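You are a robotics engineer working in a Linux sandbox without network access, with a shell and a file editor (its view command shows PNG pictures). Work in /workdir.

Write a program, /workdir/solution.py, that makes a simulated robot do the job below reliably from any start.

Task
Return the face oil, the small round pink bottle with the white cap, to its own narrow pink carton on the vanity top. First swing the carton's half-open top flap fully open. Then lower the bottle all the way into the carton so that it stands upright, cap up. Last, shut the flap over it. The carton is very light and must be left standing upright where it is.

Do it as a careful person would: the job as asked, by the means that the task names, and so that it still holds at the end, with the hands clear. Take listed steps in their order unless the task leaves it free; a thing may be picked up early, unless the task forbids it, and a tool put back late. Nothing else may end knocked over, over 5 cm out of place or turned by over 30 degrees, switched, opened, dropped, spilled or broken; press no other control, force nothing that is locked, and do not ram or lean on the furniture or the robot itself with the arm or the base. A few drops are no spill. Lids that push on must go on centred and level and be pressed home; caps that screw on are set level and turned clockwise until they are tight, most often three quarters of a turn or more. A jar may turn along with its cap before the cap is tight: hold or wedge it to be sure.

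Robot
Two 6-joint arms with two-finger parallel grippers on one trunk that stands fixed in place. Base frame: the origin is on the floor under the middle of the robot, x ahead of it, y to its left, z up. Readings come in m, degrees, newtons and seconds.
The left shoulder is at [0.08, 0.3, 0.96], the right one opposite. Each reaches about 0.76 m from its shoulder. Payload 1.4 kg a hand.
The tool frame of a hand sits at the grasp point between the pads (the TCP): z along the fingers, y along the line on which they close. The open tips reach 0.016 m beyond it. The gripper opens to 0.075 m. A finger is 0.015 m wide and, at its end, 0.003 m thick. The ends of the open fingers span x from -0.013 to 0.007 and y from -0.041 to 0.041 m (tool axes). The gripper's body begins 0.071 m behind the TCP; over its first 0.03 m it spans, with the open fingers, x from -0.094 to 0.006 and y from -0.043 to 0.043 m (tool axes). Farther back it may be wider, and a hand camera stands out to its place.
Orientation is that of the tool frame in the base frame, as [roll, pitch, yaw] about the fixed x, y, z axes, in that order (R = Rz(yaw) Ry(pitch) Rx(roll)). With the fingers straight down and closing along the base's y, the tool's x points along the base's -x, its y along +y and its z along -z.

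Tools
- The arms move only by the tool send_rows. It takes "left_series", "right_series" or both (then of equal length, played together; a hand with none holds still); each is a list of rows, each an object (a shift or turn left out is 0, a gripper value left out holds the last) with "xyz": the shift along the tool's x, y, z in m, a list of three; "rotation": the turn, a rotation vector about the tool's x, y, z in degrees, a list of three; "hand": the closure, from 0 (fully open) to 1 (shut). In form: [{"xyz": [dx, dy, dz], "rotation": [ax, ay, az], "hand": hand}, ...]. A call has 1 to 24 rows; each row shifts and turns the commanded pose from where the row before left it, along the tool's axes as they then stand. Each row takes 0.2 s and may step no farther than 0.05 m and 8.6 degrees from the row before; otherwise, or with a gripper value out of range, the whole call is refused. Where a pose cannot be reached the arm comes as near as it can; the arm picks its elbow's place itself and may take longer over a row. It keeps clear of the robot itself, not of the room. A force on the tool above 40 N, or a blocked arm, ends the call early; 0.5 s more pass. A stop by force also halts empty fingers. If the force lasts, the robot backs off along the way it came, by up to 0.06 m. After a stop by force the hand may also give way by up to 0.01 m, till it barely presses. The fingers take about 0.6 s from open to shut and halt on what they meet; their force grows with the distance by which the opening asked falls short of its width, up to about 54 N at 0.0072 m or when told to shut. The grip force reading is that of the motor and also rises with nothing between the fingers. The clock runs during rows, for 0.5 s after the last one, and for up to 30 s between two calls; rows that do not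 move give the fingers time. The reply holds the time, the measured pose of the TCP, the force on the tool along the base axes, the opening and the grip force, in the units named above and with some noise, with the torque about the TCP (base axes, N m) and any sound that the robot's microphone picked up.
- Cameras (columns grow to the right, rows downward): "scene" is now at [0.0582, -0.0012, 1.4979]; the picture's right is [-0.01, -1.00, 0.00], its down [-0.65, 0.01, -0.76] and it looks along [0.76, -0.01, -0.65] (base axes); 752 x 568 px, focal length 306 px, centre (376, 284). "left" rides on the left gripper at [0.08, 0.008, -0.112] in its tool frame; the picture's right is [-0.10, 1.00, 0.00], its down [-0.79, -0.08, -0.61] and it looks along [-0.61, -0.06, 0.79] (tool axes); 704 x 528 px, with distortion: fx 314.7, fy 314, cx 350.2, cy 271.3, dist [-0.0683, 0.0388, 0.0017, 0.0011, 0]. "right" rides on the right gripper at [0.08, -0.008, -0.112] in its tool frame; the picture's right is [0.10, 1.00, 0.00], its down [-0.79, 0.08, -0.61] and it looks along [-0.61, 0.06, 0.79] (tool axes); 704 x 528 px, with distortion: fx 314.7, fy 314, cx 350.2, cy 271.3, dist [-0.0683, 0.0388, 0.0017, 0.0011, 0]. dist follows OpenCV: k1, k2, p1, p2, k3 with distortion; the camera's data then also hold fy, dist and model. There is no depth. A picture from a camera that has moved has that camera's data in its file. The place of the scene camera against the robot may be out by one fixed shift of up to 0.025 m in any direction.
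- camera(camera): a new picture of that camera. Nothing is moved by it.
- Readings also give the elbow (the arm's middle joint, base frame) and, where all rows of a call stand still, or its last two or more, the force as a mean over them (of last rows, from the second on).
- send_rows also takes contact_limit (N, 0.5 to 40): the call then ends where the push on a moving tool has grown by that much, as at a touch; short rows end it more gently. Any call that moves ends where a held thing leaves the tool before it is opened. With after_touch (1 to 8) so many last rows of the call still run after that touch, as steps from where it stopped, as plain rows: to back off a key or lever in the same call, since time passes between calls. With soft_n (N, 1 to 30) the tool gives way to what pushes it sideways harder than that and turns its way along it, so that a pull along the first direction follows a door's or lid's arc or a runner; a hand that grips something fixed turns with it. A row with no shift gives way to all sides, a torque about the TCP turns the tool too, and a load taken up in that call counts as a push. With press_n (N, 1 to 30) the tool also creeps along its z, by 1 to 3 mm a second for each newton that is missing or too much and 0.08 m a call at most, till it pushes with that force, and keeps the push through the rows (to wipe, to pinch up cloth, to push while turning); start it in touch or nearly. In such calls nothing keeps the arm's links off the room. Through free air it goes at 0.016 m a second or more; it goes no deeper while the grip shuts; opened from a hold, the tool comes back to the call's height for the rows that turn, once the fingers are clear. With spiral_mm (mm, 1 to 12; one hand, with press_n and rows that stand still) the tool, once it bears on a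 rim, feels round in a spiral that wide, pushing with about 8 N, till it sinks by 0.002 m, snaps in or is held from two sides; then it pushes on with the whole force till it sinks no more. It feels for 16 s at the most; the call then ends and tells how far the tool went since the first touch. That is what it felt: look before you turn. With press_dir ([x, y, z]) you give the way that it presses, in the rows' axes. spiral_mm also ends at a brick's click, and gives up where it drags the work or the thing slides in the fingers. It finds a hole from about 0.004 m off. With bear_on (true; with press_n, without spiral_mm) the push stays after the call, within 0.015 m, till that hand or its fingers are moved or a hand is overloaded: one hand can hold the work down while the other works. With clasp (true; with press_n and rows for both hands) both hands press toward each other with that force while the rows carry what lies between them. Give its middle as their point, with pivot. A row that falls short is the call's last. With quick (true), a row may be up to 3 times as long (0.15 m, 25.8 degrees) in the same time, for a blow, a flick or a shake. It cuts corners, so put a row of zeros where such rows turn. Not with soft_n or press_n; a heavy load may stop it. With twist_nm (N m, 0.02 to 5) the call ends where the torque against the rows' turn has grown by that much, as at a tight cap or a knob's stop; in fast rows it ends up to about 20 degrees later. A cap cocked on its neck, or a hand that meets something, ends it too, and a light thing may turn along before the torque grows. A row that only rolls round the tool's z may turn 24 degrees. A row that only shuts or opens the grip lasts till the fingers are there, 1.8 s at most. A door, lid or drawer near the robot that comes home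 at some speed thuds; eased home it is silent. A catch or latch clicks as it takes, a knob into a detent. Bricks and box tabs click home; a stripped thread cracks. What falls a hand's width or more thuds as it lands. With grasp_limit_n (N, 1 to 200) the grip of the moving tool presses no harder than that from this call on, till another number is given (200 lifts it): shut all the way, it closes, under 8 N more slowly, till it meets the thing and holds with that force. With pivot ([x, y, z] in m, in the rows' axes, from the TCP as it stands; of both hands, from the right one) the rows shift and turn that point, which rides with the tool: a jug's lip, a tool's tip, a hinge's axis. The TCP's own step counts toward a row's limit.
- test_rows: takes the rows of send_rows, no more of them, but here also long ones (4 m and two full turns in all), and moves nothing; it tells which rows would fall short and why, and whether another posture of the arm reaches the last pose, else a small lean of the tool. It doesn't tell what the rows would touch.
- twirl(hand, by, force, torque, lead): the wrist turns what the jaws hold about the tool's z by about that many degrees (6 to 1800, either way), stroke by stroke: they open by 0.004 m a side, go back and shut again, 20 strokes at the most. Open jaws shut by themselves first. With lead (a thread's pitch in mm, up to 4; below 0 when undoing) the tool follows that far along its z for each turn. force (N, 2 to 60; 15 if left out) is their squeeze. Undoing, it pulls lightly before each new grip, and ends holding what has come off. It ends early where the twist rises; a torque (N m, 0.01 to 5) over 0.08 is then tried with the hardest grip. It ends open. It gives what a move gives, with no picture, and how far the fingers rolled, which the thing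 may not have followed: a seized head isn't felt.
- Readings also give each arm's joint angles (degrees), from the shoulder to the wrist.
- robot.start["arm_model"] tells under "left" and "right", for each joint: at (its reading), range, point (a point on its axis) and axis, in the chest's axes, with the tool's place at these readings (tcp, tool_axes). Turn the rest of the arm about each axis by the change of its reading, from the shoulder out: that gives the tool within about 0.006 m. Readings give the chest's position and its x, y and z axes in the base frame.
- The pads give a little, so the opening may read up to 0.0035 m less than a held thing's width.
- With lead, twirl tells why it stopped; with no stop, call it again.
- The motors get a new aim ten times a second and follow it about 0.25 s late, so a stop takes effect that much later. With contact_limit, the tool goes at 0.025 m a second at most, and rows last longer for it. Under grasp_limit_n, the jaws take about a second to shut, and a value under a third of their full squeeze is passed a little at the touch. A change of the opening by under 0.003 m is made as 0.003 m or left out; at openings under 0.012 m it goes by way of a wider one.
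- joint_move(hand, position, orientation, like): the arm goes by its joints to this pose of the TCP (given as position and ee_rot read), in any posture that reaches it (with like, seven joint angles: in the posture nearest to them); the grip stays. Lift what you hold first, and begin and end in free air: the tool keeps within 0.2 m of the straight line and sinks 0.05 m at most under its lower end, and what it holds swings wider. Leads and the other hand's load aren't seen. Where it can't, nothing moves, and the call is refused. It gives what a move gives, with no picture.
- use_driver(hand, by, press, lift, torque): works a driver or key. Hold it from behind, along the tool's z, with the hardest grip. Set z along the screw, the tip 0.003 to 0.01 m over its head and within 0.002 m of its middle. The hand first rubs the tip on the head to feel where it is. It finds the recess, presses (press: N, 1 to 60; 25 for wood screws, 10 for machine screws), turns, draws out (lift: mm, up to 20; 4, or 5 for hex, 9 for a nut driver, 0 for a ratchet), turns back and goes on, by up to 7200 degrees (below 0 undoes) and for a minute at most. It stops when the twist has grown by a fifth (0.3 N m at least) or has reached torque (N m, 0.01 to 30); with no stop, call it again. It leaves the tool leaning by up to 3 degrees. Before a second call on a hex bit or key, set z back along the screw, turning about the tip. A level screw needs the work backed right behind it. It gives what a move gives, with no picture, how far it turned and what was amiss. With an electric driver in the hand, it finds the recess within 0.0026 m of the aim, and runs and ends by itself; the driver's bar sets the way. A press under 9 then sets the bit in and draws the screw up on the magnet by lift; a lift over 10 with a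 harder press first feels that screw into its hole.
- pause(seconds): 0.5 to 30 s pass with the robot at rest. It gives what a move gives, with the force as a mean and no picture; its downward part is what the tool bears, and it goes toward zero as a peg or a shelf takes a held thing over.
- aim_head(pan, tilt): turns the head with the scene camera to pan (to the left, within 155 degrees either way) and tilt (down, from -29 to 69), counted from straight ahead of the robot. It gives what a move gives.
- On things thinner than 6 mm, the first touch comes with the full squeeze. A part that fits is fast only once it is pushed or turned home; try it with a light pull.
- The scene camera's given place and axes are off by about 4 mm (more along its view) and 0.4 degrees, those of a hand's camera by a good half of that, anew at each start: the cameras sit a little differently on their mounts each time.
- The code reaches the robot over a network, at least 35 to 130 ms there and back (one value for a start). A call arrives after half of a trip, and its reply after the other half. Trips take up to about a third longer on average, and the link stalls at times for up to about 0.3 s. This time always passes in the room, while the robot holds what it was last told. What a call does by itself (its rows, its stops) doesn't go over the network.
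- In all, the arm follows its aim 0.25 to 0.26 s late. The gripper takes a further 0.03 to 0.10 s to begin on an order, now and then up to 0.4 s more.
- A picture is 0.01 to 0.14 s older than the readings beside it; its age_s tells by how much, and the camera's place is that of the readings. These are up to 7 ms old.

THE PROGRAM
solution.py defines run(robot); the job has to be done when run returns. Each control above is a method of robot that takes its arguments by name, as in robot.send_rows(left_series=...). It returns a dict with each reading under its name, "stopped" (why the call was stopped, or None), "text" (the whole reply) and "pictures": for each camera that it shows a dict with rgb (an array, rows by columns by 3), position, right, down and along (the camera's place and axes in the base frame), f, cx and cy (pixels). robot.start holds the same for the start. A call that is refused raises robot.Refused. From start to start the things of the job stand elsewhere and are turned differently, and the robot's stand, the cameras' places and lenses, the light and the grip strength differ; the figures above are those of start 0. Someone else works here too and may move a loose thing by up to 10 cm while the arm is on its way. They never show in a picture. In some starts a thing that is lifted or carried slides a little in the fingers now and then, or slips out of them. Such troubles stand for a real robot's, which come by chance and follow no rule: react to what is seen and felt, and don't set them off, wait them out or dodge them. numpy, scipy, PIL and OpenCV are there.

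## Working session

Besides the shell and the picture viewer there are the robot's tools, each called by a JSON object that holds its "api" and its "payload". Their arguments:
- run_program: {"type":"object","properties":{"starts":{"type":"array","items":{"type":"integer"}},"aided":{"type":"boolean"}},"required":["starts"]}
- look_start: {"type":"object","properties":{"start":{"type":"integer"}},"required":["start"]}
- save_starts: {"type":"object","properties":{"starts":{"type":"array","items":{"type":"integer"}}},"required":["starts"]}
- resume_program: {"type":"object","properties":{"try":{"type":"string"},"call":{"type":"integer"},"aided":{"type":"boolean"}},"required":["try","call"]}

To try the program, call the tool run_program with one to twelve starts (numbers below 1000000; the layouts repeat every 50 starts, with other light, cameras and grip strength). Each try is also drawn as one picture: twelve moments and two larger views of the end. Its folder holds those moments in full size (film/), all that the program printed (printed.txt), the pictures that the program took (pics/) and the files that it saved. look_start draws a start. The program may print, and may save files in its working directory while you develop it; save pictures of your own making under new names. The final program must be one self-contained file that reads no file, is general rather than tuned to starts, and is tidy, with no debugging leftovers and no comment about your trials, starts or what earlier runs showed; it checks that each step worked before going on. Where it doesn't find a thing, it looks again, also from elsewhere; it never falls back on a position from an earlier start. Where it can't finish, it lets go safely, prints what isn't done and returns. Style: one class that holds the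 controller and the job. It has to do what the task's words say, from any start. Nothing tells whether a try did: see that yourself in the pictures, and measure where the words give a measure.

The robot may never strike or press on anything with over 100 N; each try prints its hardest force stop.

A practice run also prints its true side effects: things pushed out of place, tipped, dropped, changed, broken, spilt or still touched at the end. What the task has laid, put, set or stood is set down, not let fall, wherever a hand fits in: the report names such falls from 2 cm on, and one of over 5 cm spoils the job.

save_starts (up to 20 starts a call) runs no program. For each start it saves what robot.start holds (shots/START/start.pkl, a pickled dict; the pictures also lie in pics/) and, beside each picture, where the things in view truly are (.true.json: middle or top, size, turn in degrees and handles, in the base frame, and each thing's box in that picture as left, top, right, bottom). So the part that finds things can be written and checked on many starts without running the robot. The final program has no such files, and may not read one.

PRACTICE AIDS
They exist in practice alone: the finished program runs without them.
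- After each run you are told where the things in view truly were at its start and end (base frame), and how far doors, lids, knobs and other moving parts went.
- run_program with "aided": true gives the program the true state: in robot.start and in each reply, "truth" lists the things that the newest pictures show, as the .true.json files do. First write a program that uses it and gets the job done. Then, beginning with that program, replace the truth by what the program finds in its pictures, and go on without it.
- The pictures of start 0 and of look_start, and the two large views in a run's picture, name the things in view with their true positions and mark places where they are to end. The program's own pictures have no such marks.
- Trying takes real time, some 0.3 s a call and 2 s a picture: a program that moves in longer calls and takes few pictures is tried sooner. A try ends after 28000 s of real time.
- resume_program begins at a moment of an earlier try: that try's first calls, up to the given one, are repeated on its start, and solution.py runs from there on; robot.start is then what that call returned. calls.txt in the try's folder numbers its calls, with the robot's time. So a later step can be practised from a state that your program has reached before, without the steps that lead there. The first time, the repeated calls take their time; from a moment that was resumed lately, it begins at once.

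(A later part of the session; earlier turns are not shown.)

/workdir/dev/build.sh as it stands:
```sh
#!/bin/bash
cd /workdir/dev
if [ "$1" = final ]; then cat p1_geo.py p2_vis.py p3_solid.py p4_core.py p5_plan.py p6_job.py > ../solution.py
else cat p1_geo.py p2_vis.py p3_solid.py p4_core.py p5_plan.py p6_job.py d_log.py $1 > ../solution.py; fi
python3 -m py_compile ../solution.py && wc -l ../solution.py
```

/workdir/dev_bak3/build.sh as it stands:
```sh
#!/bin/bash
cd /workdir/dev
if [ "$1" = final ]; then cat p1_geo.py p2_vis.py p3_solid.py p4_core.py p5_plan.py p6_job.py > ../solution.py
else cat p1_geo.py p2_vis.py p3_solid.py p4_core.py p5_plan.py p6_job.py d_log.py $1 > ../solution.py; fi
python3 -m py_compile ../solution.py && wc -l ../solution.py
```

```bash
cd /workdir/dev; cat p6_job.py; cat d_log.py
```

```text
    # ------------------------------------------------------------ parts of the steps

    def travel(self, hand, goal):
        for stop in self.route(hand, goal):
            self.follow(hand, joint_line(hand, self.pose(hand), stop, 0.025))

    def withdraw(self, hand):
        """Takes the hand out of tight quarters; a bottle in the carton's mouth comes straight up first."""
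        if self.carrier == hand and "carton" in self.base:
            foot = (inverse(self.pose("carton")) @ self.pose("bottle"))[:3, 3]
            if np.hypot(*foot[:2]) < 0.02 and foot[2] < RIM + 0.015:
                self.go(hand, shifted(self.pose(hand), (RIM + 0.02 - foot[2]) * UP), 0.004)
        if room_between(self.bodies(hand, self.pose(hand)), self.scene("carton", "bottle", OTHER[hand])) < 0.015:
            self.go(hand, shifted(self.pose(hand), self.way_out(hand)))

    def go_home(self, hand):
        if span(self.pose(hand), HOME[hand]) > 0.04:
            self.travel(hand, HOME[hand])

    def view(self, hand, name, far=0.27, **options):
        """Takes the hand to where its camera shows the thing, and looks."""
        self.travel(hand, self.viewpoint(hand, name, far, **options))
        self.confirm(name, hand)

    def approach(self, hand, name, at, way):
        """Brings the hand along the way to a pose given in the thing's frame, looking anew as it nears."""
        self.travel(hand, shifted(self.pose(name) @ at, 0.04 * way))
        for far in (0.018, 0.006, 0):
            self.confirm(name, hand, "scene", OTHER[hand])
            self.go(hand, shifted(self.pose(name) @ at, far * way), 0.004)
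        self.look(hand, name)
        self.settle(hand, self.pose(name) @ at)

    def survey(self):
        """Finds the things with the head's camera, from other angles if need be."""
        wanted = ["carton"] + ["bottle"] * (not self.carrier and not self.packed)
        for pan, tilt in ((0, 50), (-15, 42), (15, 42), (0, 58)):
            self.take(self.robot.aim_head(pan=pan, tilt=tilt))
            pic = self.picture("scene")
            if self.roll is None:
                pixel, score = find_roll(pic, self.lens_pose(pic, self.x))
                self.roll = SimpleNamespace(pic=pic, pixel=pixel) if score > 0.35 else None
            wanted = [name for name in wanted if not (name in self.base and self.match(pic, name) or self.search(pic, name))]
            if self.roll and not wanted:
                return
        raise RuntimeError("the " + " and the ".join(wanted or ["vanity"]) + " can't be seen")

    def touching(self, swing, angle, beyond=0.0):
        """The pose in the carton's frame with the fingertips on the flap at that angle, or beyond it."""
        F = flap_frame(angle)
        T = first_touch(LID_POINTS, F[:3, :3].T @ swing.axes, swing.anchor, swing.sign)[0]
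        return F @ shifted(T, swing.sign * beyond * UP)

    def push_flap(self, stage, beyond):
        """Pushes the flap round with the shut fingertips, a stretch at a time, and at its end by `beyond`."""
        swing, hand = stage.swing, stage.swing.hand
        self.squeeze(hand, 0)
        self.approach(hand, "carton", self.touching(swing, self.x[FLAP], -0.004), stage.way)
        start = self.x[FLAP]
        angles = np.linspace(start, swing.reach, 2 + int(abs(swing.reach - start) / (4 * DEG)))
        for stretch in np.array_split(angles, 1 + len(angles) // 11):
            self.follow(hand, [self.pose("carton") @ self.touching(swing, angle) for angle in stretch])
            self.set_flap(stretch[-1], 6 * DEG)
            self.shake("carton", [0.001, 0.001, 0.0005, 0.015, 0.015, 0.03])
            seen = [self.look(camera, "carton") for camera in (OTHER[hand], hand)]
            if not any(seen):
                self.confirm("carton", "scene")
        if beyond:
            self.go(hand, self.pose("carton") @ self.touching(swing, swing.reach, beyond), 0.002, free=False)
        self.go(hand, self.pose("carton") @ self.touching(swing, swing.reach, -0.005), 0.003)
        self.withdraw(hand)

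    def stand_carton(self):
        """The carton has been let go of: it stands flat again, about where it was."""
        T = self.pose("carton")
        self.put("carton", frame(turn(np.arctan2(T[1, 0], T[0, 0]) * UP), [*T[:2, 3], TOP]), upright(0.004, 0.06))

    def hold_carton(self, hold):
        """Takes the carton lightly by its walls, or rests the shut fingertips on its rim."""
        hand = hold.hand
        if hold.width:
            self.squeeze(hand, OPEN)
            self.approach(hand, "carton", hold.at, hold.way)
            self.squeeze(hand, hold.width + 0.01)
            self.squeeze(hand, 0, grasp_limit_n=3)
            if abs(self.opening(hand) - hold.width) > 0.005:
                raise RuntimeError("the fingers haven't closed on the carton's walls")
        else:
            self.squeeze(hand, 0)
            self.approach(hand, "carton", shifted(hold.at, 0.005 * UP), hold.way)
            self.go(hand, self.pose("carton") @ shifted(hold.at, -0.003 * UP), 0.002, free=False)
            self.lean(hand, 3)
            if abs(self.miss(hand, self.pose("carton") @ hold.at)[2]) > 0.006:
                raise RuntimeError("the fingertips haven't come to rest on the carton's rim")
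        self.shake("carton", upright(0.001, 0.03))

    def release_carton(self, hold):
        if hold.width:
            self.squeeze(hold.hand, OPEN)
        else:
            self.go(hold.hand, shifted(self.pose(hold.hand), 0.006 * UP), 0.002)
        self.stand_carton()
        self.withdraw(hold.hand)

    def measure_flap(self, hand):
        """The flap's angle as the hand's camera shows it, or failing that the other's."""
        for eye, far in ((hand, 0.25), (OTHER[hand], 0.25), (hand, 0.31)):
            self.travel(eye, self.viewpoint(eye, "carton", far, 0.085))
            if self.read_flap(eye):
                return self.x[FLAP]
        raise RuntimeError("the flap can't be made out")

    def pick_bottle(self, onward):
        """Takes the bottle by its cap, in the grip that suits best what is to come, and lifts it."""
        plan = self.plan_pick(self.pose("bottle")[:3, 3], onward)
        if plan.cost == np.inf:
            raise RuntimeError("no grip on the bottle is within reach")
        hand, grip = plan.hand, inverse(self.pose("bottle")) @ plan.pose
        self.go_home(OTHER[hand])
        self.squeeze(hand, NARROW)
        self.view(hand, "bottle")
        self.approach(hand, "bottle", grip, plan.way)
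        self.squeeze(hand, 2 * CAP_R + 0.01)
        self.squeeze(hand, 0, grasp_limit_n=20)
        if not self.has_cap(hand):
            raise RuntimeError("the fingers haven't closed on the cap")
        self.hand_over(hand)
        self.shake("bottle", [0.001] * 3 + [0.03, 0.03, 0.001], BOTTLE_H)
        self.go(hand, shifted(self.pose(hand), 0.03 * UP))
        self.check_grip(hand)

    def stand_bottle(self, spots):
        """Sets the held bottle down on the best of these spots, given with their costs."""
        hand = self.carrier
        plans = [(cost, self.standing(hand, self.held(), spot), spot) for cost, spot in spots]
        _, plan, spot = min(plans, key=lambda entry: entry[0] + entry[1].cost)
        if plan.cost == np.inf:
            raise RuntimeError("no free spot for the bottle is within reach")
        self.travel(hand, shifted(plan.pose, 0.02 * UP))
        for height in (0.008, 0.003, -0.002):
            self.check_grip(hand)
            self.go(hand, holding(self.held(), plan.azimuth, spot + height * UP), 0.002, free=height > 0)
        self.squeeze(hand, 2 * CAP_R + 0.006)
        foot = self.pose("bottle")[:2, 3]
        self.hand_over(None)
        self.put("bottle", frame(None, [*foot, TOP]), upright(0.002, 1e-3))
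        self.squeeze(hand, NARROW)
        self.go(hand, shifted(self.pose(hand), 0.04 * plan.way), 0.004)
        self.confirm("bottle", hand, "scene")
        self.go_home(hand)

    def park_bottle(self, stages):
        """Stands the bottle aside, where it is out of these stages' way and handy for being packed."""
        plan = self.plan_parking(stages)
        if plan.cost == np.inf:
            raise RuntimeError("the bottle can't be taken out of the way")
        self.pick_bottle(plan.onward)
        self.stand_bottle([(0, plan.spot)])

    def has_cap(self, hand):
        return -0.005 < self.opening(hand) - 2 * CAP_R < 0.002

    def check_grip(self, *cameras):
        """Finds anew how the bottle hangs in the fingers, where it shows."""
        if not self.has_cap(self.carrier):
            raise RuntimeError("the bottle has left the fingers")
        self.shake("bottle", [0.0003] * 3 + [0.004, 0.004, 0.001], BOTTLE_H)
        seen = [self.look(camera, "bottle") for camera in cameras]
        if False in seen and True not in seen:
            raise RuntimeError("the bottle isn't seen in the fingers")

    def lower_bottle(self):
        """Lowers the held bottle into the carton, watched from two sides, and lets go at the bottom."""
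        hand, eye = self.carrier, OTHER[self.carrier]
        plan = self.lowering(hand, self.held())
        if plan.cost == np.inf:
            self.stand_bottle(self.free_spots())
            raise RuntimeError("the carton is out of reach with this grip")

        def at(z):
            return holding(self.held(), plan.azimuth, carry(self.pose("carton"), z * UP))

        def aside():
            """Looks from both sides: how far the bottle's foot is from the carton's axis."""
            self.check_grip(hand)
            self.confirm("carton", eye, hand, "scene")
            foot = (inverse(self.pose("carton")) @ self.pose("bottle"))[:3, 3]
            return max(abs(foot[0]) - (HALF_LONG - HALF_WIDE) / 2, abs(foot[1]))

        self.travel(hand, shifted(at(RIM + 0.018), -0.03 * heading(plan.azimuth)))
        self.view(eye, "carton", 0.25, height=0.11, busy=[at(RIM + 0.018), at(0.01)])
        for z in (RIM + 0.014, RIM + 0.007):
            aside()
            self.go(hand, at(z), 0.004)
        for _ in range(8):
            if aside() < 0.0013:
                break
            self.go(hand, at(RIM + 0.006), 0.002)
        else:
            raise RuntimeError("the bottle won't line up over the carton")
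        for z in (RIM - 0.008, RIM - 0.035, RIM - 0.062, 0.028):
            self.go(hand, at(z), 0.003)
            aside()
        anew = self.lowering(hand, self.held(), plan.azimuth)
        plan = anew if anew.cost < np.inf else plan
        for above in (0.004, 0, 0):
            if self.pose("bottle")[2, 3] - TOP > plan.lowest + above + 0.002:
                self.go(hand, at(plan.lowest + above), 0.002)
        self.squeeze(hand, 2 * CAP_R + 0.004)
        self.carrier, self.packed = None, True
        del self.base["bottle"]
        self.go(hand, shifted(self.pose(hand), 0.03 * UP - 0.01 * heading(plan.azimuth)), 0.003)
        self.shake("carton", upright(0.002, 0.05))

    # ------------------------------------------------------------ the steps

    def take_stock(self):
        """Finds the things, and learns from two distances how each free hand's camera sees the carton."""
        self.survey()
        hands = [hand for hand in SIDE if hand != self.carrier]
        for far in (0.33, 0.25):
            for hand in hands:
                self.view(hand, "carton", far)
        if not any(self.read_flap(hand) for hand in hands):
            self.measure_flap(hands[0])

    def get_ready(self):
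        """Lifts both hands to where they are out of the way, with their elbows up."""
        for hand in SIDE:
            if self.pose(hand)[2, 3] < TOP + 0.05:
                self.go(hand, shifted(self.pose(hand), (TOP + 0.09 - self.pose(hand)[2, 3]) * UP), 0.03)
                self.follow(hand, joint_line(hand, self.pose(hand), HOME[hand], 0.03))
                read = self.read_pose(hand)
                self.take(self.robot.joint_move(hand=hand, position=self.reading[hand + "_position"],
                                                orientation=self.reading[hand + "_ee_rot"],
                                                like=self.reading[hand + "_joint angles"]))
                self.arms[hand].aim = read
        if not self.setbacks:
            self.take_stock()

    def open_flap(self):
        if self.carrier:
            self.stand_bottle(self.free_spots())
        for attempt in range(7):
            if self.x[FLAP] > FLAP_STOP - 5 * DEG:
                return
            plan = self.plan_flap(FLAP_STOP, self.scene("bottle"))
            freer = self.plan_flap(FLAP_STOP, self.scene()) if plan.cost > 5.2 else plan
            if freer.cost == np.inf:
                raise RuntimeError("the hands can't get at the flap")
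            if freer.cost < plan.cost - 1:
                self.park_bottle(freer.stages)
                continue
            stage = plan.stages[0]
            self.go_home(stage.swing.hand)
            self.hold_carton(stage.hold)
            self.push_flap(stage, (0.004 + 0.0005 * attempt) * (len(plan.stages) == 1))
            self.release_carton(stage.hold)
            self.go_home(stage.swing.hand)
            self.measure_flap(stage.hold.hand)
        raise RuntimeError("the flap doesn't stay open")

    def pack_bottle(self):
        if self.packed:
            return
        if not self.carrier:
            self.open_flap()
            packing = self.packing_costs()
            if self.plan_pick(self.pose("bottle")[:3, 3], packing).cost > min(packing) + 2.5:
                self.park_bottle([])
            self.pick_bottle(packing)
        self.lower_bottle()

    def shut_flap(self):
        for attempt in range(5):
            plan = self.plan_flap(0, self.scene())
            if plan.cost == np.inf:
                raise RuntimeError("the hands can't get at the flap")
            stage = plan.stages[0]
            hand, eye = stage.swing.hand, OTHER[stage.swing.hand]
            self.travel(hand, self.viewpoint(hand, "carton", 0.3))
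            self.view(eye, "carton", 0.25, height=0.085, busy=stage.swing.poses[::-2])
            self.push_flap(stage, (0.003 + 0.002 * attempt) * (len(plan.stages) == 1))
            self.stand_carton()
            self.travel(hand, self.viewpoint(hand, "carton", 0.3))
            if self.measure_flap(eye) < 2.5 * DEG:
                return
        raise RuntimeError("the flap doesn't stay shut")

    def draw_back(self):
        """Lets go of the carton and takes both hands out of the way."""
        for hand in SIDE:
            if self.carrier == hand and not self.has_cap(hand):
                self.carrier = None
                del self.base["bottle"]
            if self.carrier != hand and self.opening(hand) > 0.01:
                self.squeeze(hand, min(OPEN, self.opening(hand) + 0.02))
        if self.roll:
            for hand in SIDE:
                self.withdraw(hand)
            for hand in SIDE:
                self.go_home(hand)

    def recover(self):
        """Draws back and finds everything anew, trusting less in what was learnt of the arms."""
        self.draw_back()
        for entries in OFFSET.values():
            self.spread[entries, entries] += (OFFSET_SPREAD / 3) ** 2
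        self.take_stock()

    def attempt(self, words, step, tries):
        """Does a step, beginning it anew each time that it goes amiss; tells whether it was done."""
        for self.setbacks in range(tries):
            try:
                if self.setbacks:
                    self.recover()
                step()
                return True
            except (RuntimeError, self.robot.Refused) as trouble:
                print(f"While {words}: {trouble}.")
        return False

    def run(self):
        steps = [("finding the things", self.get_ready), ("opening the flap", self.open_flap),
                 ("lowering the bottle into the carton", self.pack_bottle), ("shutting the flap", self.shut_flap)]
        while steps and self.attempt(*steps[0], 5):
            steps.pop(0)
        self.attempt("drawing back", self.draw_back, 1)
        if self.carrier:
            self.attempt("setting the bottle down", lambda: self.stand_bottle(self.free_spots()), 2)
        print("Not done: " + ", ".join(words for words, _ in steps) + "." if steps else "Done.")


def run(robot):
    FaceOilJob(robot).run()


import pickle, time, traceback
np.set_printoptions(linewidth=220, suppress=True)
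def _ang(R): return '(%.0f %.0f %.0f)'%(np.arctan2(R[1,2],R[0,2])/DEG,np.arccos(-R[2,2])/DEG,np.arctan2(R[2,1],-R[2,0])/DEG)
LOG = open('say.txt', 'w')
_print = print
def print(*a, **k):
    _print(*a, **k)
    if 'file' not in k: _print(*a, file=LOG, flush=True)
class Dev(FaceOilJob):
    npic = 0; depth = 0; fits = []; nf = 0
    def __init__(s, robot):
        s.T = {}; s.log = []; s.moves = []
        cam = robot.camera
        class W:
            Refused = robot.Refused
            def __getattr__(w, n):
                f = getattr(robot, n)
                if not callable(f): return f
                def g(**k):
                    r = f(**k); s.ncall += 1
                    for t in r.get('truth', []) or []: s.T[t['name']] = t
                    if n == 'camera': s.npic += 1; s.fresh = {t['name'] for t in r.get('truth', []) or []}
                    txt = r.get('text', '')
                    for line in txt.split('\n'):
                        if any(w in line.lower() for w in ('sound', 'click', 'thud', 'heard', 'microphone')): s.say('SOUND', line[:160])
                    if r.get('stopped'): s.say('STOPPED', r['stopped'])
                    return r
                return g
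        s.ncall = 0
        super().__init__(W())
    def say(s, *a): print('%5.1f c%d' % (s.reading['time'], s.ncall), ' ' * s.depth, *a, file=LOG, flush=True)
    def tr(s):
        d = s.T
        if not d: return ''
        o = d.get('oil box', {}); b = d.get('face oil bottle', {})
        return '| T flap %s box %s %s tilt %s bot %s %s' % (d.get('face oil box flap', {}).get('now'), o.get('top', [0])[:2], o.get('yaw', -90) + 90, d.get('face oil box', {}).get('tilt'), b.get('centre'), b.get('tilt'))
    def est(s):
        o = ''
        if 'carton' in s.base:
            C = s.pose('carton'); o += 'flap %.1f box %s %.1f' % (s.x[FLAP] / DEG, C[:2, 3].round(4), np.arctan2(C[1, 0], C[0, 0]) / DEG)
        if 'bottle' in s.base:
            B = s.pose('bottle'); o += ' bot %s %.1f' % (carry(B, [0, 0, .0425]).round(4), np.arccos(min(B[2, 2], 1)) / DEG)
        return o
    def fit(s, *a):
        f = super().fit(*a); s.fits.append(f); return f
    def match(s, pic, name):
        s.fits = []; r = super().match(pic, name); s.last = ([f for f in s.fits if f.x is s.x] or s.fits)[0]; s.nf = len(s.fits); return r
    def sup(s): f = s.last; return ' '.join('%s %.2f/%d' % (k[:3], v, f.count.get(k, 0)) for k, v in sorted(f.support.items())) + ' su %.1f' % f.surprise + '*' * (s.nf > 2)
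    def keep(s, pic):
        s.log.append(dict(n=s.npic, camera=pic.camera, x=s.x.copy(), spread=s.spread.astype(np.float32), base=dict(s.base), carrier=s.carrier, truth=dict(s.T),
                          arms={h: dict(vars(a)) for h, a in s.arms.items()}, reading={k: v for k, v in s.reading.items() if k not in ('pictures', 'truth')}))
    def picture(s, camera):
        pic = super().picture(camera); s.keep(pic); return pic
    def look(s, camera, name):
        r = super().look(camera, name); s.say('look#%d' % s.npic, camera, name, r, s.sup(), '|', s.est(), s.tr()); return r
    def read_flap(s, camera):
        r = super().read_flap(camera); s.last = ([f for f in s.fits if f.x is s.x] or s.fits)[0]; s.say('read_flap#%d' % s.npic, camera, r, s.sup(), '|', s.est(), s.tr()); return r
    def search(s, pic, name):
        r = super().search(pic, name); s.say('search#%d' % s.npic, name, r, '|', s.est(), s.tr()); return r
    def go(s, hand, goal, *a, **k):
        super().go(hand, goal, *a, **k); s.say('go', hand, goal[:3, 3].round(4), 'miss', (s.miss(hand, goal) * 1e3).round(1), 'F', s.reading[hand + '_ft_force'])
    def follow(s, hand, poses, free=True):
        a = s.arms[hand]; before, a0, lag = a.angles.copy(), joint_angles(hand, a.aim), a.lag.copy()
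        G = np.array([joint_angles(hand, T) - s.x[OFFSET[hand]] - s.x[PLAY[hand]] for T in poses])
        super().follow(hand, poses, free); s.moves.append((hand, free, before, a0, lag, G, joint_angles(hand, a.aim), a.angles.copy()))
    def lean(s, hand, force):
        P = s.pose(hand); super().lean(hand, force); s.say('lean', hand, force, 'moved', (s.miss(hand, P) * 1e3).round(1), 'F', s.reading[hand + '_ft_force'])
    def squeeze(s, hand, opening, **k):
        super().squeeze(hand, opening, **k); s.say('squeeze', hand, round(opening, 4), s.opening(hand), s.reading[hand + '_gripper_force'])
    def route(s, hand, goal):
        r = super().route(hand, goal); s.say('route', hand, len(r), goal[:3, 3].round(3), _ang(goal), 'doubt %.4f' % s.doubt(hand)); return r
    def plan_flap(s, *a):
        p = super().plan_flap(*a)
        s.say('PLAN flap c%.1f' % p.cost, ' ; '.join('%.0f c%.1f %s push %s%s' % (k.swing.reach / DEG, k.cost, (('grip' if k.hold.width else 'press') + _ang(k.hold.at)) if k.hold else '', k.swing.hand, _ang(k.swing.axes)) for k in p.stages if k.cost < np.inf)); return p
    def plan_parking(s, *a):
        p = super().plan_parking(*a); s.say('PLAN park c%.1f' % p.cost, p.cost < np.inf and p.spot.round(3)); return p
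def _wrap(name):
    def f(s, *a, **k):
        s.say('>>', name); s.depth += 1
        try: return getattr(FaceOilJob, name)(s, *a, **k)
        finally: s.depth -= 1
    setattr(Dev, name, f)
for _n in ('get_ready', 'open_flap', 'pack_bottle', 'shut_flap', 'recover', 'hold_carton', 'push_flap', 'park_bottle', 'stand_bottle', 'release_carton', 'pick_bottle', 'lower_bottle'): _wrap(_n)
def run(robot):
    s = Dev(robot)
    try: s.run()
    except Exception: traceback.print_exc()
    finally:
        s.say('END', s.est(), s.tr(), 'cpu %.0f' % time.process_time())
        pickle.dump(s.log, open('log.pkl', 'wb')); pickle.dump(s.moves, open('moves.pkl', 'wb'))
```

```bash
cd /workdir/dev; cat ed.py off.py mock.py ov2.py v.py x1.py
```

```text
import re
def sub(f,a,b):
    p='/workdir/dev/'+f; s=open(p).read(); assert s.count(a)==1,(f,a[:60],s.count(a)); open(p,'w').write(s.replace(a,b))
def redef(f,name,new):
    p='/workdir/dev/'+f; s=open(p).read()
    m=re.search(r'^( *)def '+name+r'\(.*?(?=^(?:\1def |\1# ---|\1@|\S)|\Z)',s,re.S|re.M) if new.startswith(' ') or new=='' else re.search(r'^()def '+name+r'\(.*?(?=^\S|\Z)',s,re.S|re.M)
    assert m,name
    tail=re.search(r'\n*\Z',m[0])[0]
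    open(p,'w').write(s[:m.start()]+(new.rstrip('\n')+tail if new else '')+s[m.end():])
import os; os.environ['OMP_NUM_THREADS']='1'; os.environ['OPENBLAS_NUM_THREADS']='1'
from lib import *
import pickle,json,time
class R: pass
def layout(i):
    r=R(); r.start=pickle.load(open(f'/workdir/shots/{i}/start.pkl','rb')); s=FaceOilJob(r)
    d={x['name']:x for x in json.load(open(f'/workdir/shots/{i}/pics/000_scene.true.json'))['things']}
    pic=prepare(r.start['pictures']['scene']); pic.camera='scene'
    c=d.get('paper towel roll',{'centre':[.635,-.15]})['centre']
    s.roll=SimpleNamespace(pic=pic,pixel=project(pic,carry(inverse(pic.pose),[c[0],c[1],ROLL_TOP])))
    s.put('carton',frame(turn((d['oil box']['yaw']+90)*DEG*UP),[*d['oil box']['top'][:2],TOP]),[1e-3]*6)
    s.put('bottle',frame(None,[*d['face oil bottle']['centre'][:2],TOP]),[1e-3]*6)
    for h,sg in SIDE.items(): s.arms[h].angles=joint_angles(h,frame(pointing(-10*sg*DEG,30*DEG),[0.28,0.27*sg,1.08]))
    return s
def ang(R): 
    return '(%4.0f %2.0f %3.0f)'%(np.arctan2(R[1,2],R[0,2])/DEG,np.arccos(-R[2,2])/DEG,np.arctan2(R[2,1],-R[2,0])/DEG)
# kinematic mock of the whole job
from off import *
import sys,traceback
from multiprocessing import Pool
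class Ref(Exception): pass
class M(FaceOilJob):
    def opening(s,h): return s.op[h]
    def follow(s,hand,poses,free=True):
        for T in poses:
            q=joint_angles(hand,T); s.jr=min(s.jr,np.minimum(q-LOW,HIGH-q).min())
            s.vr=min(s.vr,(room_between(arm_bodies(hand,T,s.op[hand]),s.scene(OTHER[hand])),s.where))
        s.arms[hand].angles=np.clip(joint_angles(hand,poses[-1]),LOW,HIGH); s.n+=1
    def lean(s,h,f): pass
    def doubt(s,h): return .002
    def squeeze(s,h,o,**k): s.op[h]=o if not k else (2*CAP_R if k['grasp_limit_n']>5 else s.op[h]-.01)
    def look(s,c,n): return True
    def read_flap(s,c): return True
    def survey(s): pass
    def check_packed(s,*a): pass
    def hold_carton(s,h):
        try: super().hold_carton(h)
        except RuntimeError as e:
            if 'fingertips' not in str(e): raise
    def plan_parking(s,*a): s.notes+=' PARK'; return super().plan_parking(*a)
    def plan_flap(s,*a): p=super().plan_flap(*a); s.notes+=' f%.1f'%p.cost; return p
    def lowering(s,h,held,only=None):
        p=super().lowering(h,held,only)
        if only is not None and p.cost<np.inf: s.notes+=' drop%.0f'%(p.lowest*1e3-2)
        return p
def one(i):
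    s=layout(i%50); s.__class__=M; s.op={h:OPEN for h in SIDE}; s.robot.Refused=Ref; s.n=0; s.jr=9; s.vr=(9,''); s.notes=''; t=time.time()
    if i>=50:
        g=np.random.default_rng(i); name=('bottle','carton')[i//50%2]; other=('carton','bottle')[i//50%2]; V=s.scene()[0][1][:3,3]
        while 1:
            p=s.pose(name)[:3,3]+g.uniform(.04,.1)*heading(g.uniform(0,7)); r=p-V
            if -.21<r[0]<.02 and .1<r[1]<.37 and np.linalg.norm(p-s.pose(other)[:3,3])>.07: break
        s.put(name,frame(s.pose(name)[:3,:3],p),[1e-3]*6); s.notes+=' mv '+name
    try:
        for s.where in ('take_stock','open_flap','pack_bottle','shut_flap','draw_back'): getattr(s,s.where)()
        r='ok'
    except Exception as e: r='FAIL %s %r @%s'%(s.where,e,' < '.join('%s'%f.name for f in traceback.extract_tb(e.__traceback__)[:0:-1]))
    return '%3d %s n%d jr%.1f room%.1f(%s)%s %.0fs'%(i,r,s.n,s.jr/DEG,s.vr[0]*1e3,s.vr[1][:4],s.notes,time.time()-t)
if __name__=='__main__':
  a=[int(i) for i in sys.argv[1:] if ':' not in i]+[k for i in sys.argv[1:] if ':' in i for k in range(*map(int,i.split(':')))]
  with Pool(2) as P:
    for o in P.imap(one,a): print(o,flush=True)
# ov2.py run:n ... : crops around the things with the model's edges as thought before the fit
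import sys,subprocess,glob,importlib
from off import *
def loadrun(run):
    L=pickle.load(open(f'/workdir/runs/{run}/log.pkl','rb'))
    fs=[f for f in sorted(glob.glob(f'/workdir/runs/{run}/pics/*.png')) if not f.split('/')[-1].startswith('000')]
    return L,fs
def state(run,n,cache={}):
    if run not in cache: cache[run]=loadrun(run)
    L,fs=cache[run]
    e=[k for k in L if k['n']==n][0]; s=FaceOilJob.__new__(FaceOilJob)
    s.x,s.spread,s.base,s.carrier,s.reading=e['x'].copy(),e['spread'].astype(float),dict(e['base']),e['carrier'],e['reading']
    s.spread=(s.spread+s.spread.T)/2+1e-12*np.eye(len(s.x))
    s.arms={h:SimpleNamespace(**a) for h,a in e['arms'].items()}
    for a in s.arms.values(): a.seat_checks=9
    d=json.load(open(fs[n-1][:-4]+'.json')); d=d.get('camera',d) if isinstance(d.get('camera'),dict) else d
    d['rgb']=cv2.imread(fs[n-1])[...,::-1]
    s.robot=SimpleNamespace(camera=lambda camera:{'pictures':{camera:d}})
    return s,s.picture(e['camera']),e
def tile(s,pic,size=380,what='carton'):
    im=np.ascontiguousarray(pic.rgb[...,::-1].clip(0,255).astype(np.uint8)); parts=s.parts_in(pic,s.x)
    E=thing_edges(pic,parts,list(parts),3); c=project(pic,carry(parts[what],[[0,0,-.02],[0,0,.16]])); w=max(np.linalg.norm(c[1]-c[0])*1.35,120); m=c.mean(0); k=size/w
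    M=np.float32([[k,0,size/2-k*m[0]],[0,k,size/2-k*m[1]]]); im=cv2.warpAffine(im,M,(size,size))
    for p in E.pixels: cv2.circle(im,tuple(((p-m)*k+size/2).round().astype(int)),1,(0,255,0),-1)
    return np.ascontiguousarray(im if pic.camera=='scene' else im[::-1,::-1])
def sheet(t,cols=4):
    while len(t)%cols: t.append(t[0]*0)
    cv2.imwrite('/workdir/m.png',np.vstack([np.hstack(t[i:i+cols]) for i in range(0,len(t),cols)]))
if __name__=='__main__':
    t=[]
    for a in sys.argv[1:]:
        run,n,*w=a.split(':'); s,pic,e=state(run,int(n)); im=tile(s,pic,what='bottle' if w else 'carton'); cv2.putText(im,a,(4,14),0,.5,(0,255,255),1); t.append(im)
    sheet(t)
import sys,re
# v.py run [from_call to_call] : compact log with errors est-truth
f=open(f'/workdir/runs/{sys.argv[1]}/say.txt').read().split('\n'); a,b=(int(sys.argv[2]),int(sys.argv[3])) if len(sys.argv)>3 else (0,1e9)
skip=sys.argv[4].split(',') if len(sys.argv)>4 else []
c=0
for l in f:
    m=re.match(r'\s*([\d.]+) c(\d+) +(.*)',l)
    if m: c=int(m[2]); l='c%d '%c+m[3]
    if not a<=c<=b or any(k in l for k in skip): continue
    p=l.split('|')
    if len(p)==3:
        nums=lambda s:[float(x) for x in re.findall(r'-?\d+\.?\d*(?:e-?\d+)?',s)]
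        e,t=p[1],p[2]; o=''
        try:
            if 'box' in e:
                E=nums(e.split('bot')[0]); T=nums(t.split('bot')[0]); o+='fl %.0f/%.0f box%+.0f%+.0f %+.0f° @%.0f,%.0f,%.0f t%.0f'%(E[0],T[0],(E[1]-T[1])*1e3,(E[2]-T[2])*1e3,(E[3]-T[3]+180)%360-180,T[1]*1e3,T[2]*1e3,T[3],T[4])
            if 'bot' in e:
                E=nums(e.split('bot')[1]); T=nums(t.split('bot')[1]); o+=' bot%+.0f%+.0f%+.0f z%.0f t%.0f/%.0f'%(*[(E[i]-T[i])*1e3 for i in range(3)],T[2]*1e3-922,E[3],T[3])
            l=p[0]+o
        except Exception: pass
    l=l.replace('carton True','c').replace('bottle True','b').replace('look#','#').replace('left','L').replace('right','R').replace(' 0.',' .').replace('car ','c').replace('fla ','f').replace('bot .','b.')
    print(re.sub(r' +',' ',l)[:200])
def restore(robot, run, n):
    start = robot.start
    L = pickle.load(open(f'/workdir/runs/{run}/log.pkl', 'rb')); e = [k for k in L if k['n'] == n][0]
    s = Dev.__new__(Dev); FaceOilJob.__init__, init = (lambda s, r: setattr(s, 'robot', r)), FaceOilJob.__init__
    Dev.__init__(s, robot); FaceOilJob.__init__ = init
    s.x, s.spread, s.base, s.carrier, s.reading = e['x'].copy(), e['spread'].astype(float), dict(e['base']), e['carrier'], start
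    s.arms = {h: SimpleNamespace(**a) for h, a in e['arms'].items()}; s.roll = None; s.T = dict(e['truth'])
    d = e['truth']['paper towel roll']['centre']
    s.scene = lambda *names, s=s: [(VANITY, frame(None, [d[0], d[1], TOP]), .004)] + scene_rest(s, names)
    return s
def scene_rest(s, names):
    s.roll = SimpleNamespace(pic=SimpleNamespace(camera='scene', pose=frame(pointing(0, 1), [0, 0, 1.5]), centre=np.zeros(2), f=np.ones(2), dist=np.zeros(5)), pixel=np.zeros(2))
    return FaceOilJob.scene(s, *names)[1:]
```

```bash
cd /workdir/dev; python3 v.py 020_start77 0 40 'route,go ' | cut -c1-170 | head -30; echo ------; python3 v.py 020_start86 0 400 'route,go ,#,squeeze' | cut -c1-170 | head -70; python3 v.py 020_start86 0 400 | grep read_flap | cut -c1-150
```

```text
c0 >> get_ready
c8 search#1 c fl 45/45 box-22+9 +179° @616,-111,134 t0
c8 search#1 b fl 45/45 box-23+9 +179° @616,-111,134 t0 bot-21+10+0 z0 t0/0
c10 #2 L c b.89/74 c.72/118 f.26/28 su 2.2 fl 45/45 box-8+3 +179° @616,-111,134 t0 bot-7+4+0 z0 t0/0
c13 #3 R c b.88/68 c.85/117 f.00/28 su 3.4 fl 45/45 box-10-0 +179° @616,-111,134 t0 bot-9+2+0 z0 t0/0
c15 #4 L c b.95/75 c.67/133 f.20/36 su 2.4* fl 45/45 box-7-4 +179° @616,-111,134 t0 bot-5-2+0 z0 t0/0
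c17 #5 R c b.83/104 c.87/170 f.00/30 su 1.9 fl 45/45 box-8-5 +179° @616,-111,134 t0 bot-6-3+0 z0 t0/0
c18 read_flap#6 L False b.94/75 c.65/133 f.23/38 su .8* fl 45/45 box-8-6 +179° @616,-111,134 t0 bot-6-3+0 z0 t0/0
c19 read_flap#7 R True c.93/149 f.81/15 su .7 fl 1/45 box-7-6 +179° @616,-111,134 t0 bot-6-3+0 z0 t0/0
c19 >> open_flap
c19 PLAN flap cinf 
c19 PLAN flap cinf 
While opening the flap: the hands can't get at the flap.
c19 >> recover
c20 squeeze L .075 .075 .0
c21 squeeze R .075 .075 .1
c27 #9 L c b.88/89 c.87/108 f1.00/1 su .7 fl 1/45 box-7-6 +179° @616,-111,134 t0 bot-6-3+0 z0 t0/0
c29 #10 R c b.92/73 c.87/126 f.53/25 su .5 fl 1/45 box-7-6 +179° @616,-111,134 t0 bot-6-3+0 z0 t0/0
c31 #11 L c b.86/122 c.93/146 f.58/2 su 1.0 fl 1/45 box-7-6 +179° @616,-111,134 t0 bot-5-3+0 z0 t0/0
c33 #12 R c b.76/83 c.83/158 f.49/35 su 2.3 fl 1/45 box-10-9 +179° @616,-111,134 t0 bot-8-6+0 z0 t0/0
c34 read_flap#13 L False b.86/122 c.93/159 f.94/17 su .8 fl 0/45 box-10-9 +179° @616,-111,134 t0 bot-8-6+0 z0 t0/0
c35 read_flap#14 R False b.77/83 c.84/159 f.14/33 su .6 fl 0/45 box-10-9 +179° @616,-111,134 t0 bot-8-6+0 z0 t0/0
c37 read_flap#15 L False b.84/108 c.90/169 f.93/15 su 1.5 fl 0/45 box-10-9 +179° @616,-111,134 t0 bot-8-6+0 z0 t0/0
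c39 read_flap#16 R False b.75/73 c.82/156 f.18/36 su 1.3 fl 0/45 box-10-9 +179° @616,-111,134 t0 bot-8-6+0 z0 t0/0
------
c0 >> get_ready
c17 >> open_flap
c17 PLAN flap c3.2 160 c2.6 press(-49 74 40) push R(64 84 -80)
c18 >> hold_carton
c29 lean L 3 moved [ .1 .4 -1.9] F [-3.7, 1.3, 1.7]
c29 >> push_flap
c52 >> release_carton
c59 PLAN flap c1.2 160 c0.6 press(-48 74 0) push R(37 84 -0)
c59 >> hold_carton
c72 lean L 3 moved [ .2 -0.1 -2.5] F [-8.5, 2.2, 2.6]
c72 >> push_flap
c87 >> release_carton
c93 PLAN flap c1.2 160 c0.6 press(-49 74 0) push R(37 84 0)
c93 >> hold_carton
c108 lean L 3 moved [ .7 -0.2 -2.2] F [0.7, .3, 3.8]
c108 >> push_flap
c123 >> release_carton
c128 PLAN flap c1.2 160 c0.6 press(-49 74 0) push R(37 84 0)
c128 >> hold_carton
c139 lean L 3 moved [ .1 .5 -1.8] F [-2.2, .4, 4.5]
c139 >> push_flap
c154 >> release_carton
c159 >> pack_bottle
c159 >> open_flap
c159 >> pick_bottle
c175 >> lower_bottle
c215 >> shut_flap
c215 PLAN flap cinf 
While shutting the flap: the hands can't get at the flap.
c215 >> recover
c230 >> shut_flap
c230 PLAN flap cinf 
While shutting the flap: the hands can't get at the flap.
c230 >> recover
c244 >> shut_flap
c244 PLAN flap cinf 
While shutting the flap: the hands can't get at the flap.
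c244 >> recover
c258 >> shut_flap
c258 PLAN flap c3.8 0 c3.2 push L(-40 97 -80)
c261 >> push_flap
c281 SOUND heard: thud
Done.
c292 END flap .1 box [ .5823 -0.0849] -31.8 | T flap -0.0 box [0.585, -0.081] -31.0 tilt 0 bot [0.588, -0.084, .924] 0 cpu 68

c17 read_flap#6 L True c.79/129 f.71/35 su .7 fl 45/45 box-1-2 -0° @585,-81,-32 t0 bot+0-2+0 z0 t0/0
c59 read_flap#21 L True c.83/126 f.56/19 su 1.0 fl 146/160 box-0-4 -1° @585,-82,-32 t0 bot+1-5+0 z0 t0/0
c93 read_flap#32 L True c.79/130 f.58/20 su .7 fl 144/160 box-2-4 -1° @585,-82,-32 t0 bot-1-5+0 z0 t0/0
c128 read_flap#43 L True c.80/130 f.55/22 su .7 fl 143/160 box-3-4 -1° @585,-82,-32 t0 bot-2-5+0 z0 t0/0
c159 read_flap#54 L True c.81/128 f.73/30 su .8 fl 162/160 box-3-4 -1° @585,-82,-32 t0 bot-2-4+0 z0 t0/0
c230 read_flap#89 L True c.76/129 f.64/19 su .7 fl 155/160 box-2-4 -1° @585,-82,-32 t0
c244 read_flap#95 L True c.75/126 f.66/18 su .7 fl 155/160 box-2-4 -1° @585,-82,-32 t0
c258 read_flap#101 L True c.76/126 f.53/13 su .3 fl 141/160 box-2-4 -1° @585,-82,-32 t0
c289 read_flap#115 R True c.94/168 f.95/34 su .2 fl 0/-0 box-3-4 -1° @585,-81,-31 t0
```

```bash
cd /workdir/dev; ./build.sh >/dev/null; python3 ov2.py 020_start86:21 020_start86:32 020_start86:54 020_start86:101 020_start77:1 020_start77:4 020_start77:5 020_start77:7; cat lib.py | head -20
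```

```text
exec(''.join(open('/workdir/dev/'+f).read() for f in ('p1_geo.py','p2_vis.py','p3_solid.py','p4_core.py','p5_plan.py','p6_job.py')))
np.set_printoptions(linewidth=200,suppress=True)Traceback (most recent call last):
  File "/workdir/dev/ov2.py", line 32, in <module>
    run,n,*w=a.split(':'); s,pic,e=state(run,int(n)); im=tile(s,pic,what='bottle' if w else 'carton'); cv2.putText(im,a,(4,14),0,.5,(0,255,255),1); t.append(im)
                                                         ~~~~^^^^^^^^^^^^^^^^^^^^^^^^^^^^^^^^^^^^^^^^
  File "/workdir/dev/ov2.py", line 22, in tile
    E=thing_edges(pic,parts,list(parts),3); c=project(pic,carry(parts[what],[[0,0,-.02],[0,0,.16]])); w=max(np.linalg.norm(c[1]-c[0])*1.35,120); m=c.mean(0); k=size/w
                                                                ~~~~~^^^^^^
KeyError: 'carton'
```

View /workdir/m.png

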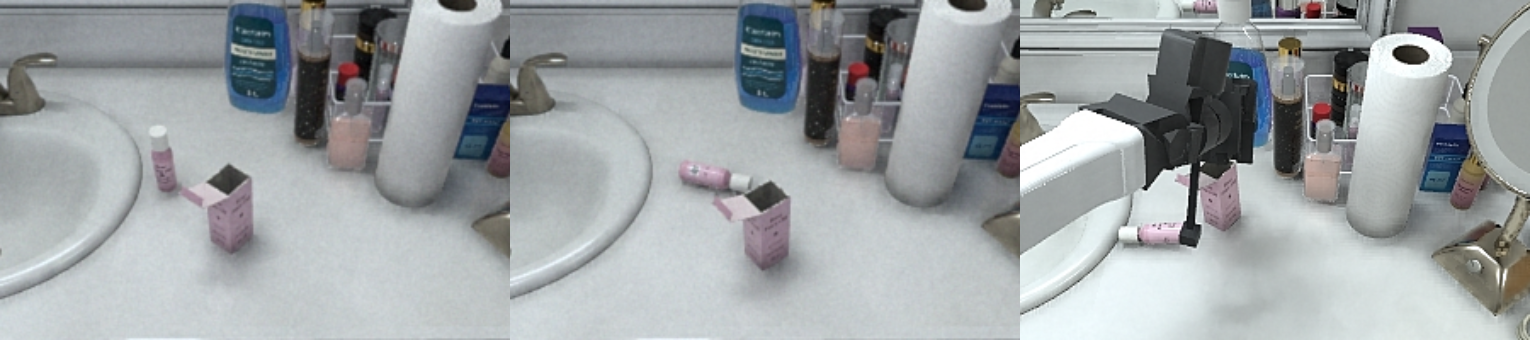

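```bash
cd /workdir/dev; python3 ov2.py 020_start86:21 020_start86:32 020_start86:54 020_start86:101 020_start77:2 020_start77:4 020_start77:5 020_start77:7
```

```text
(no output)
```

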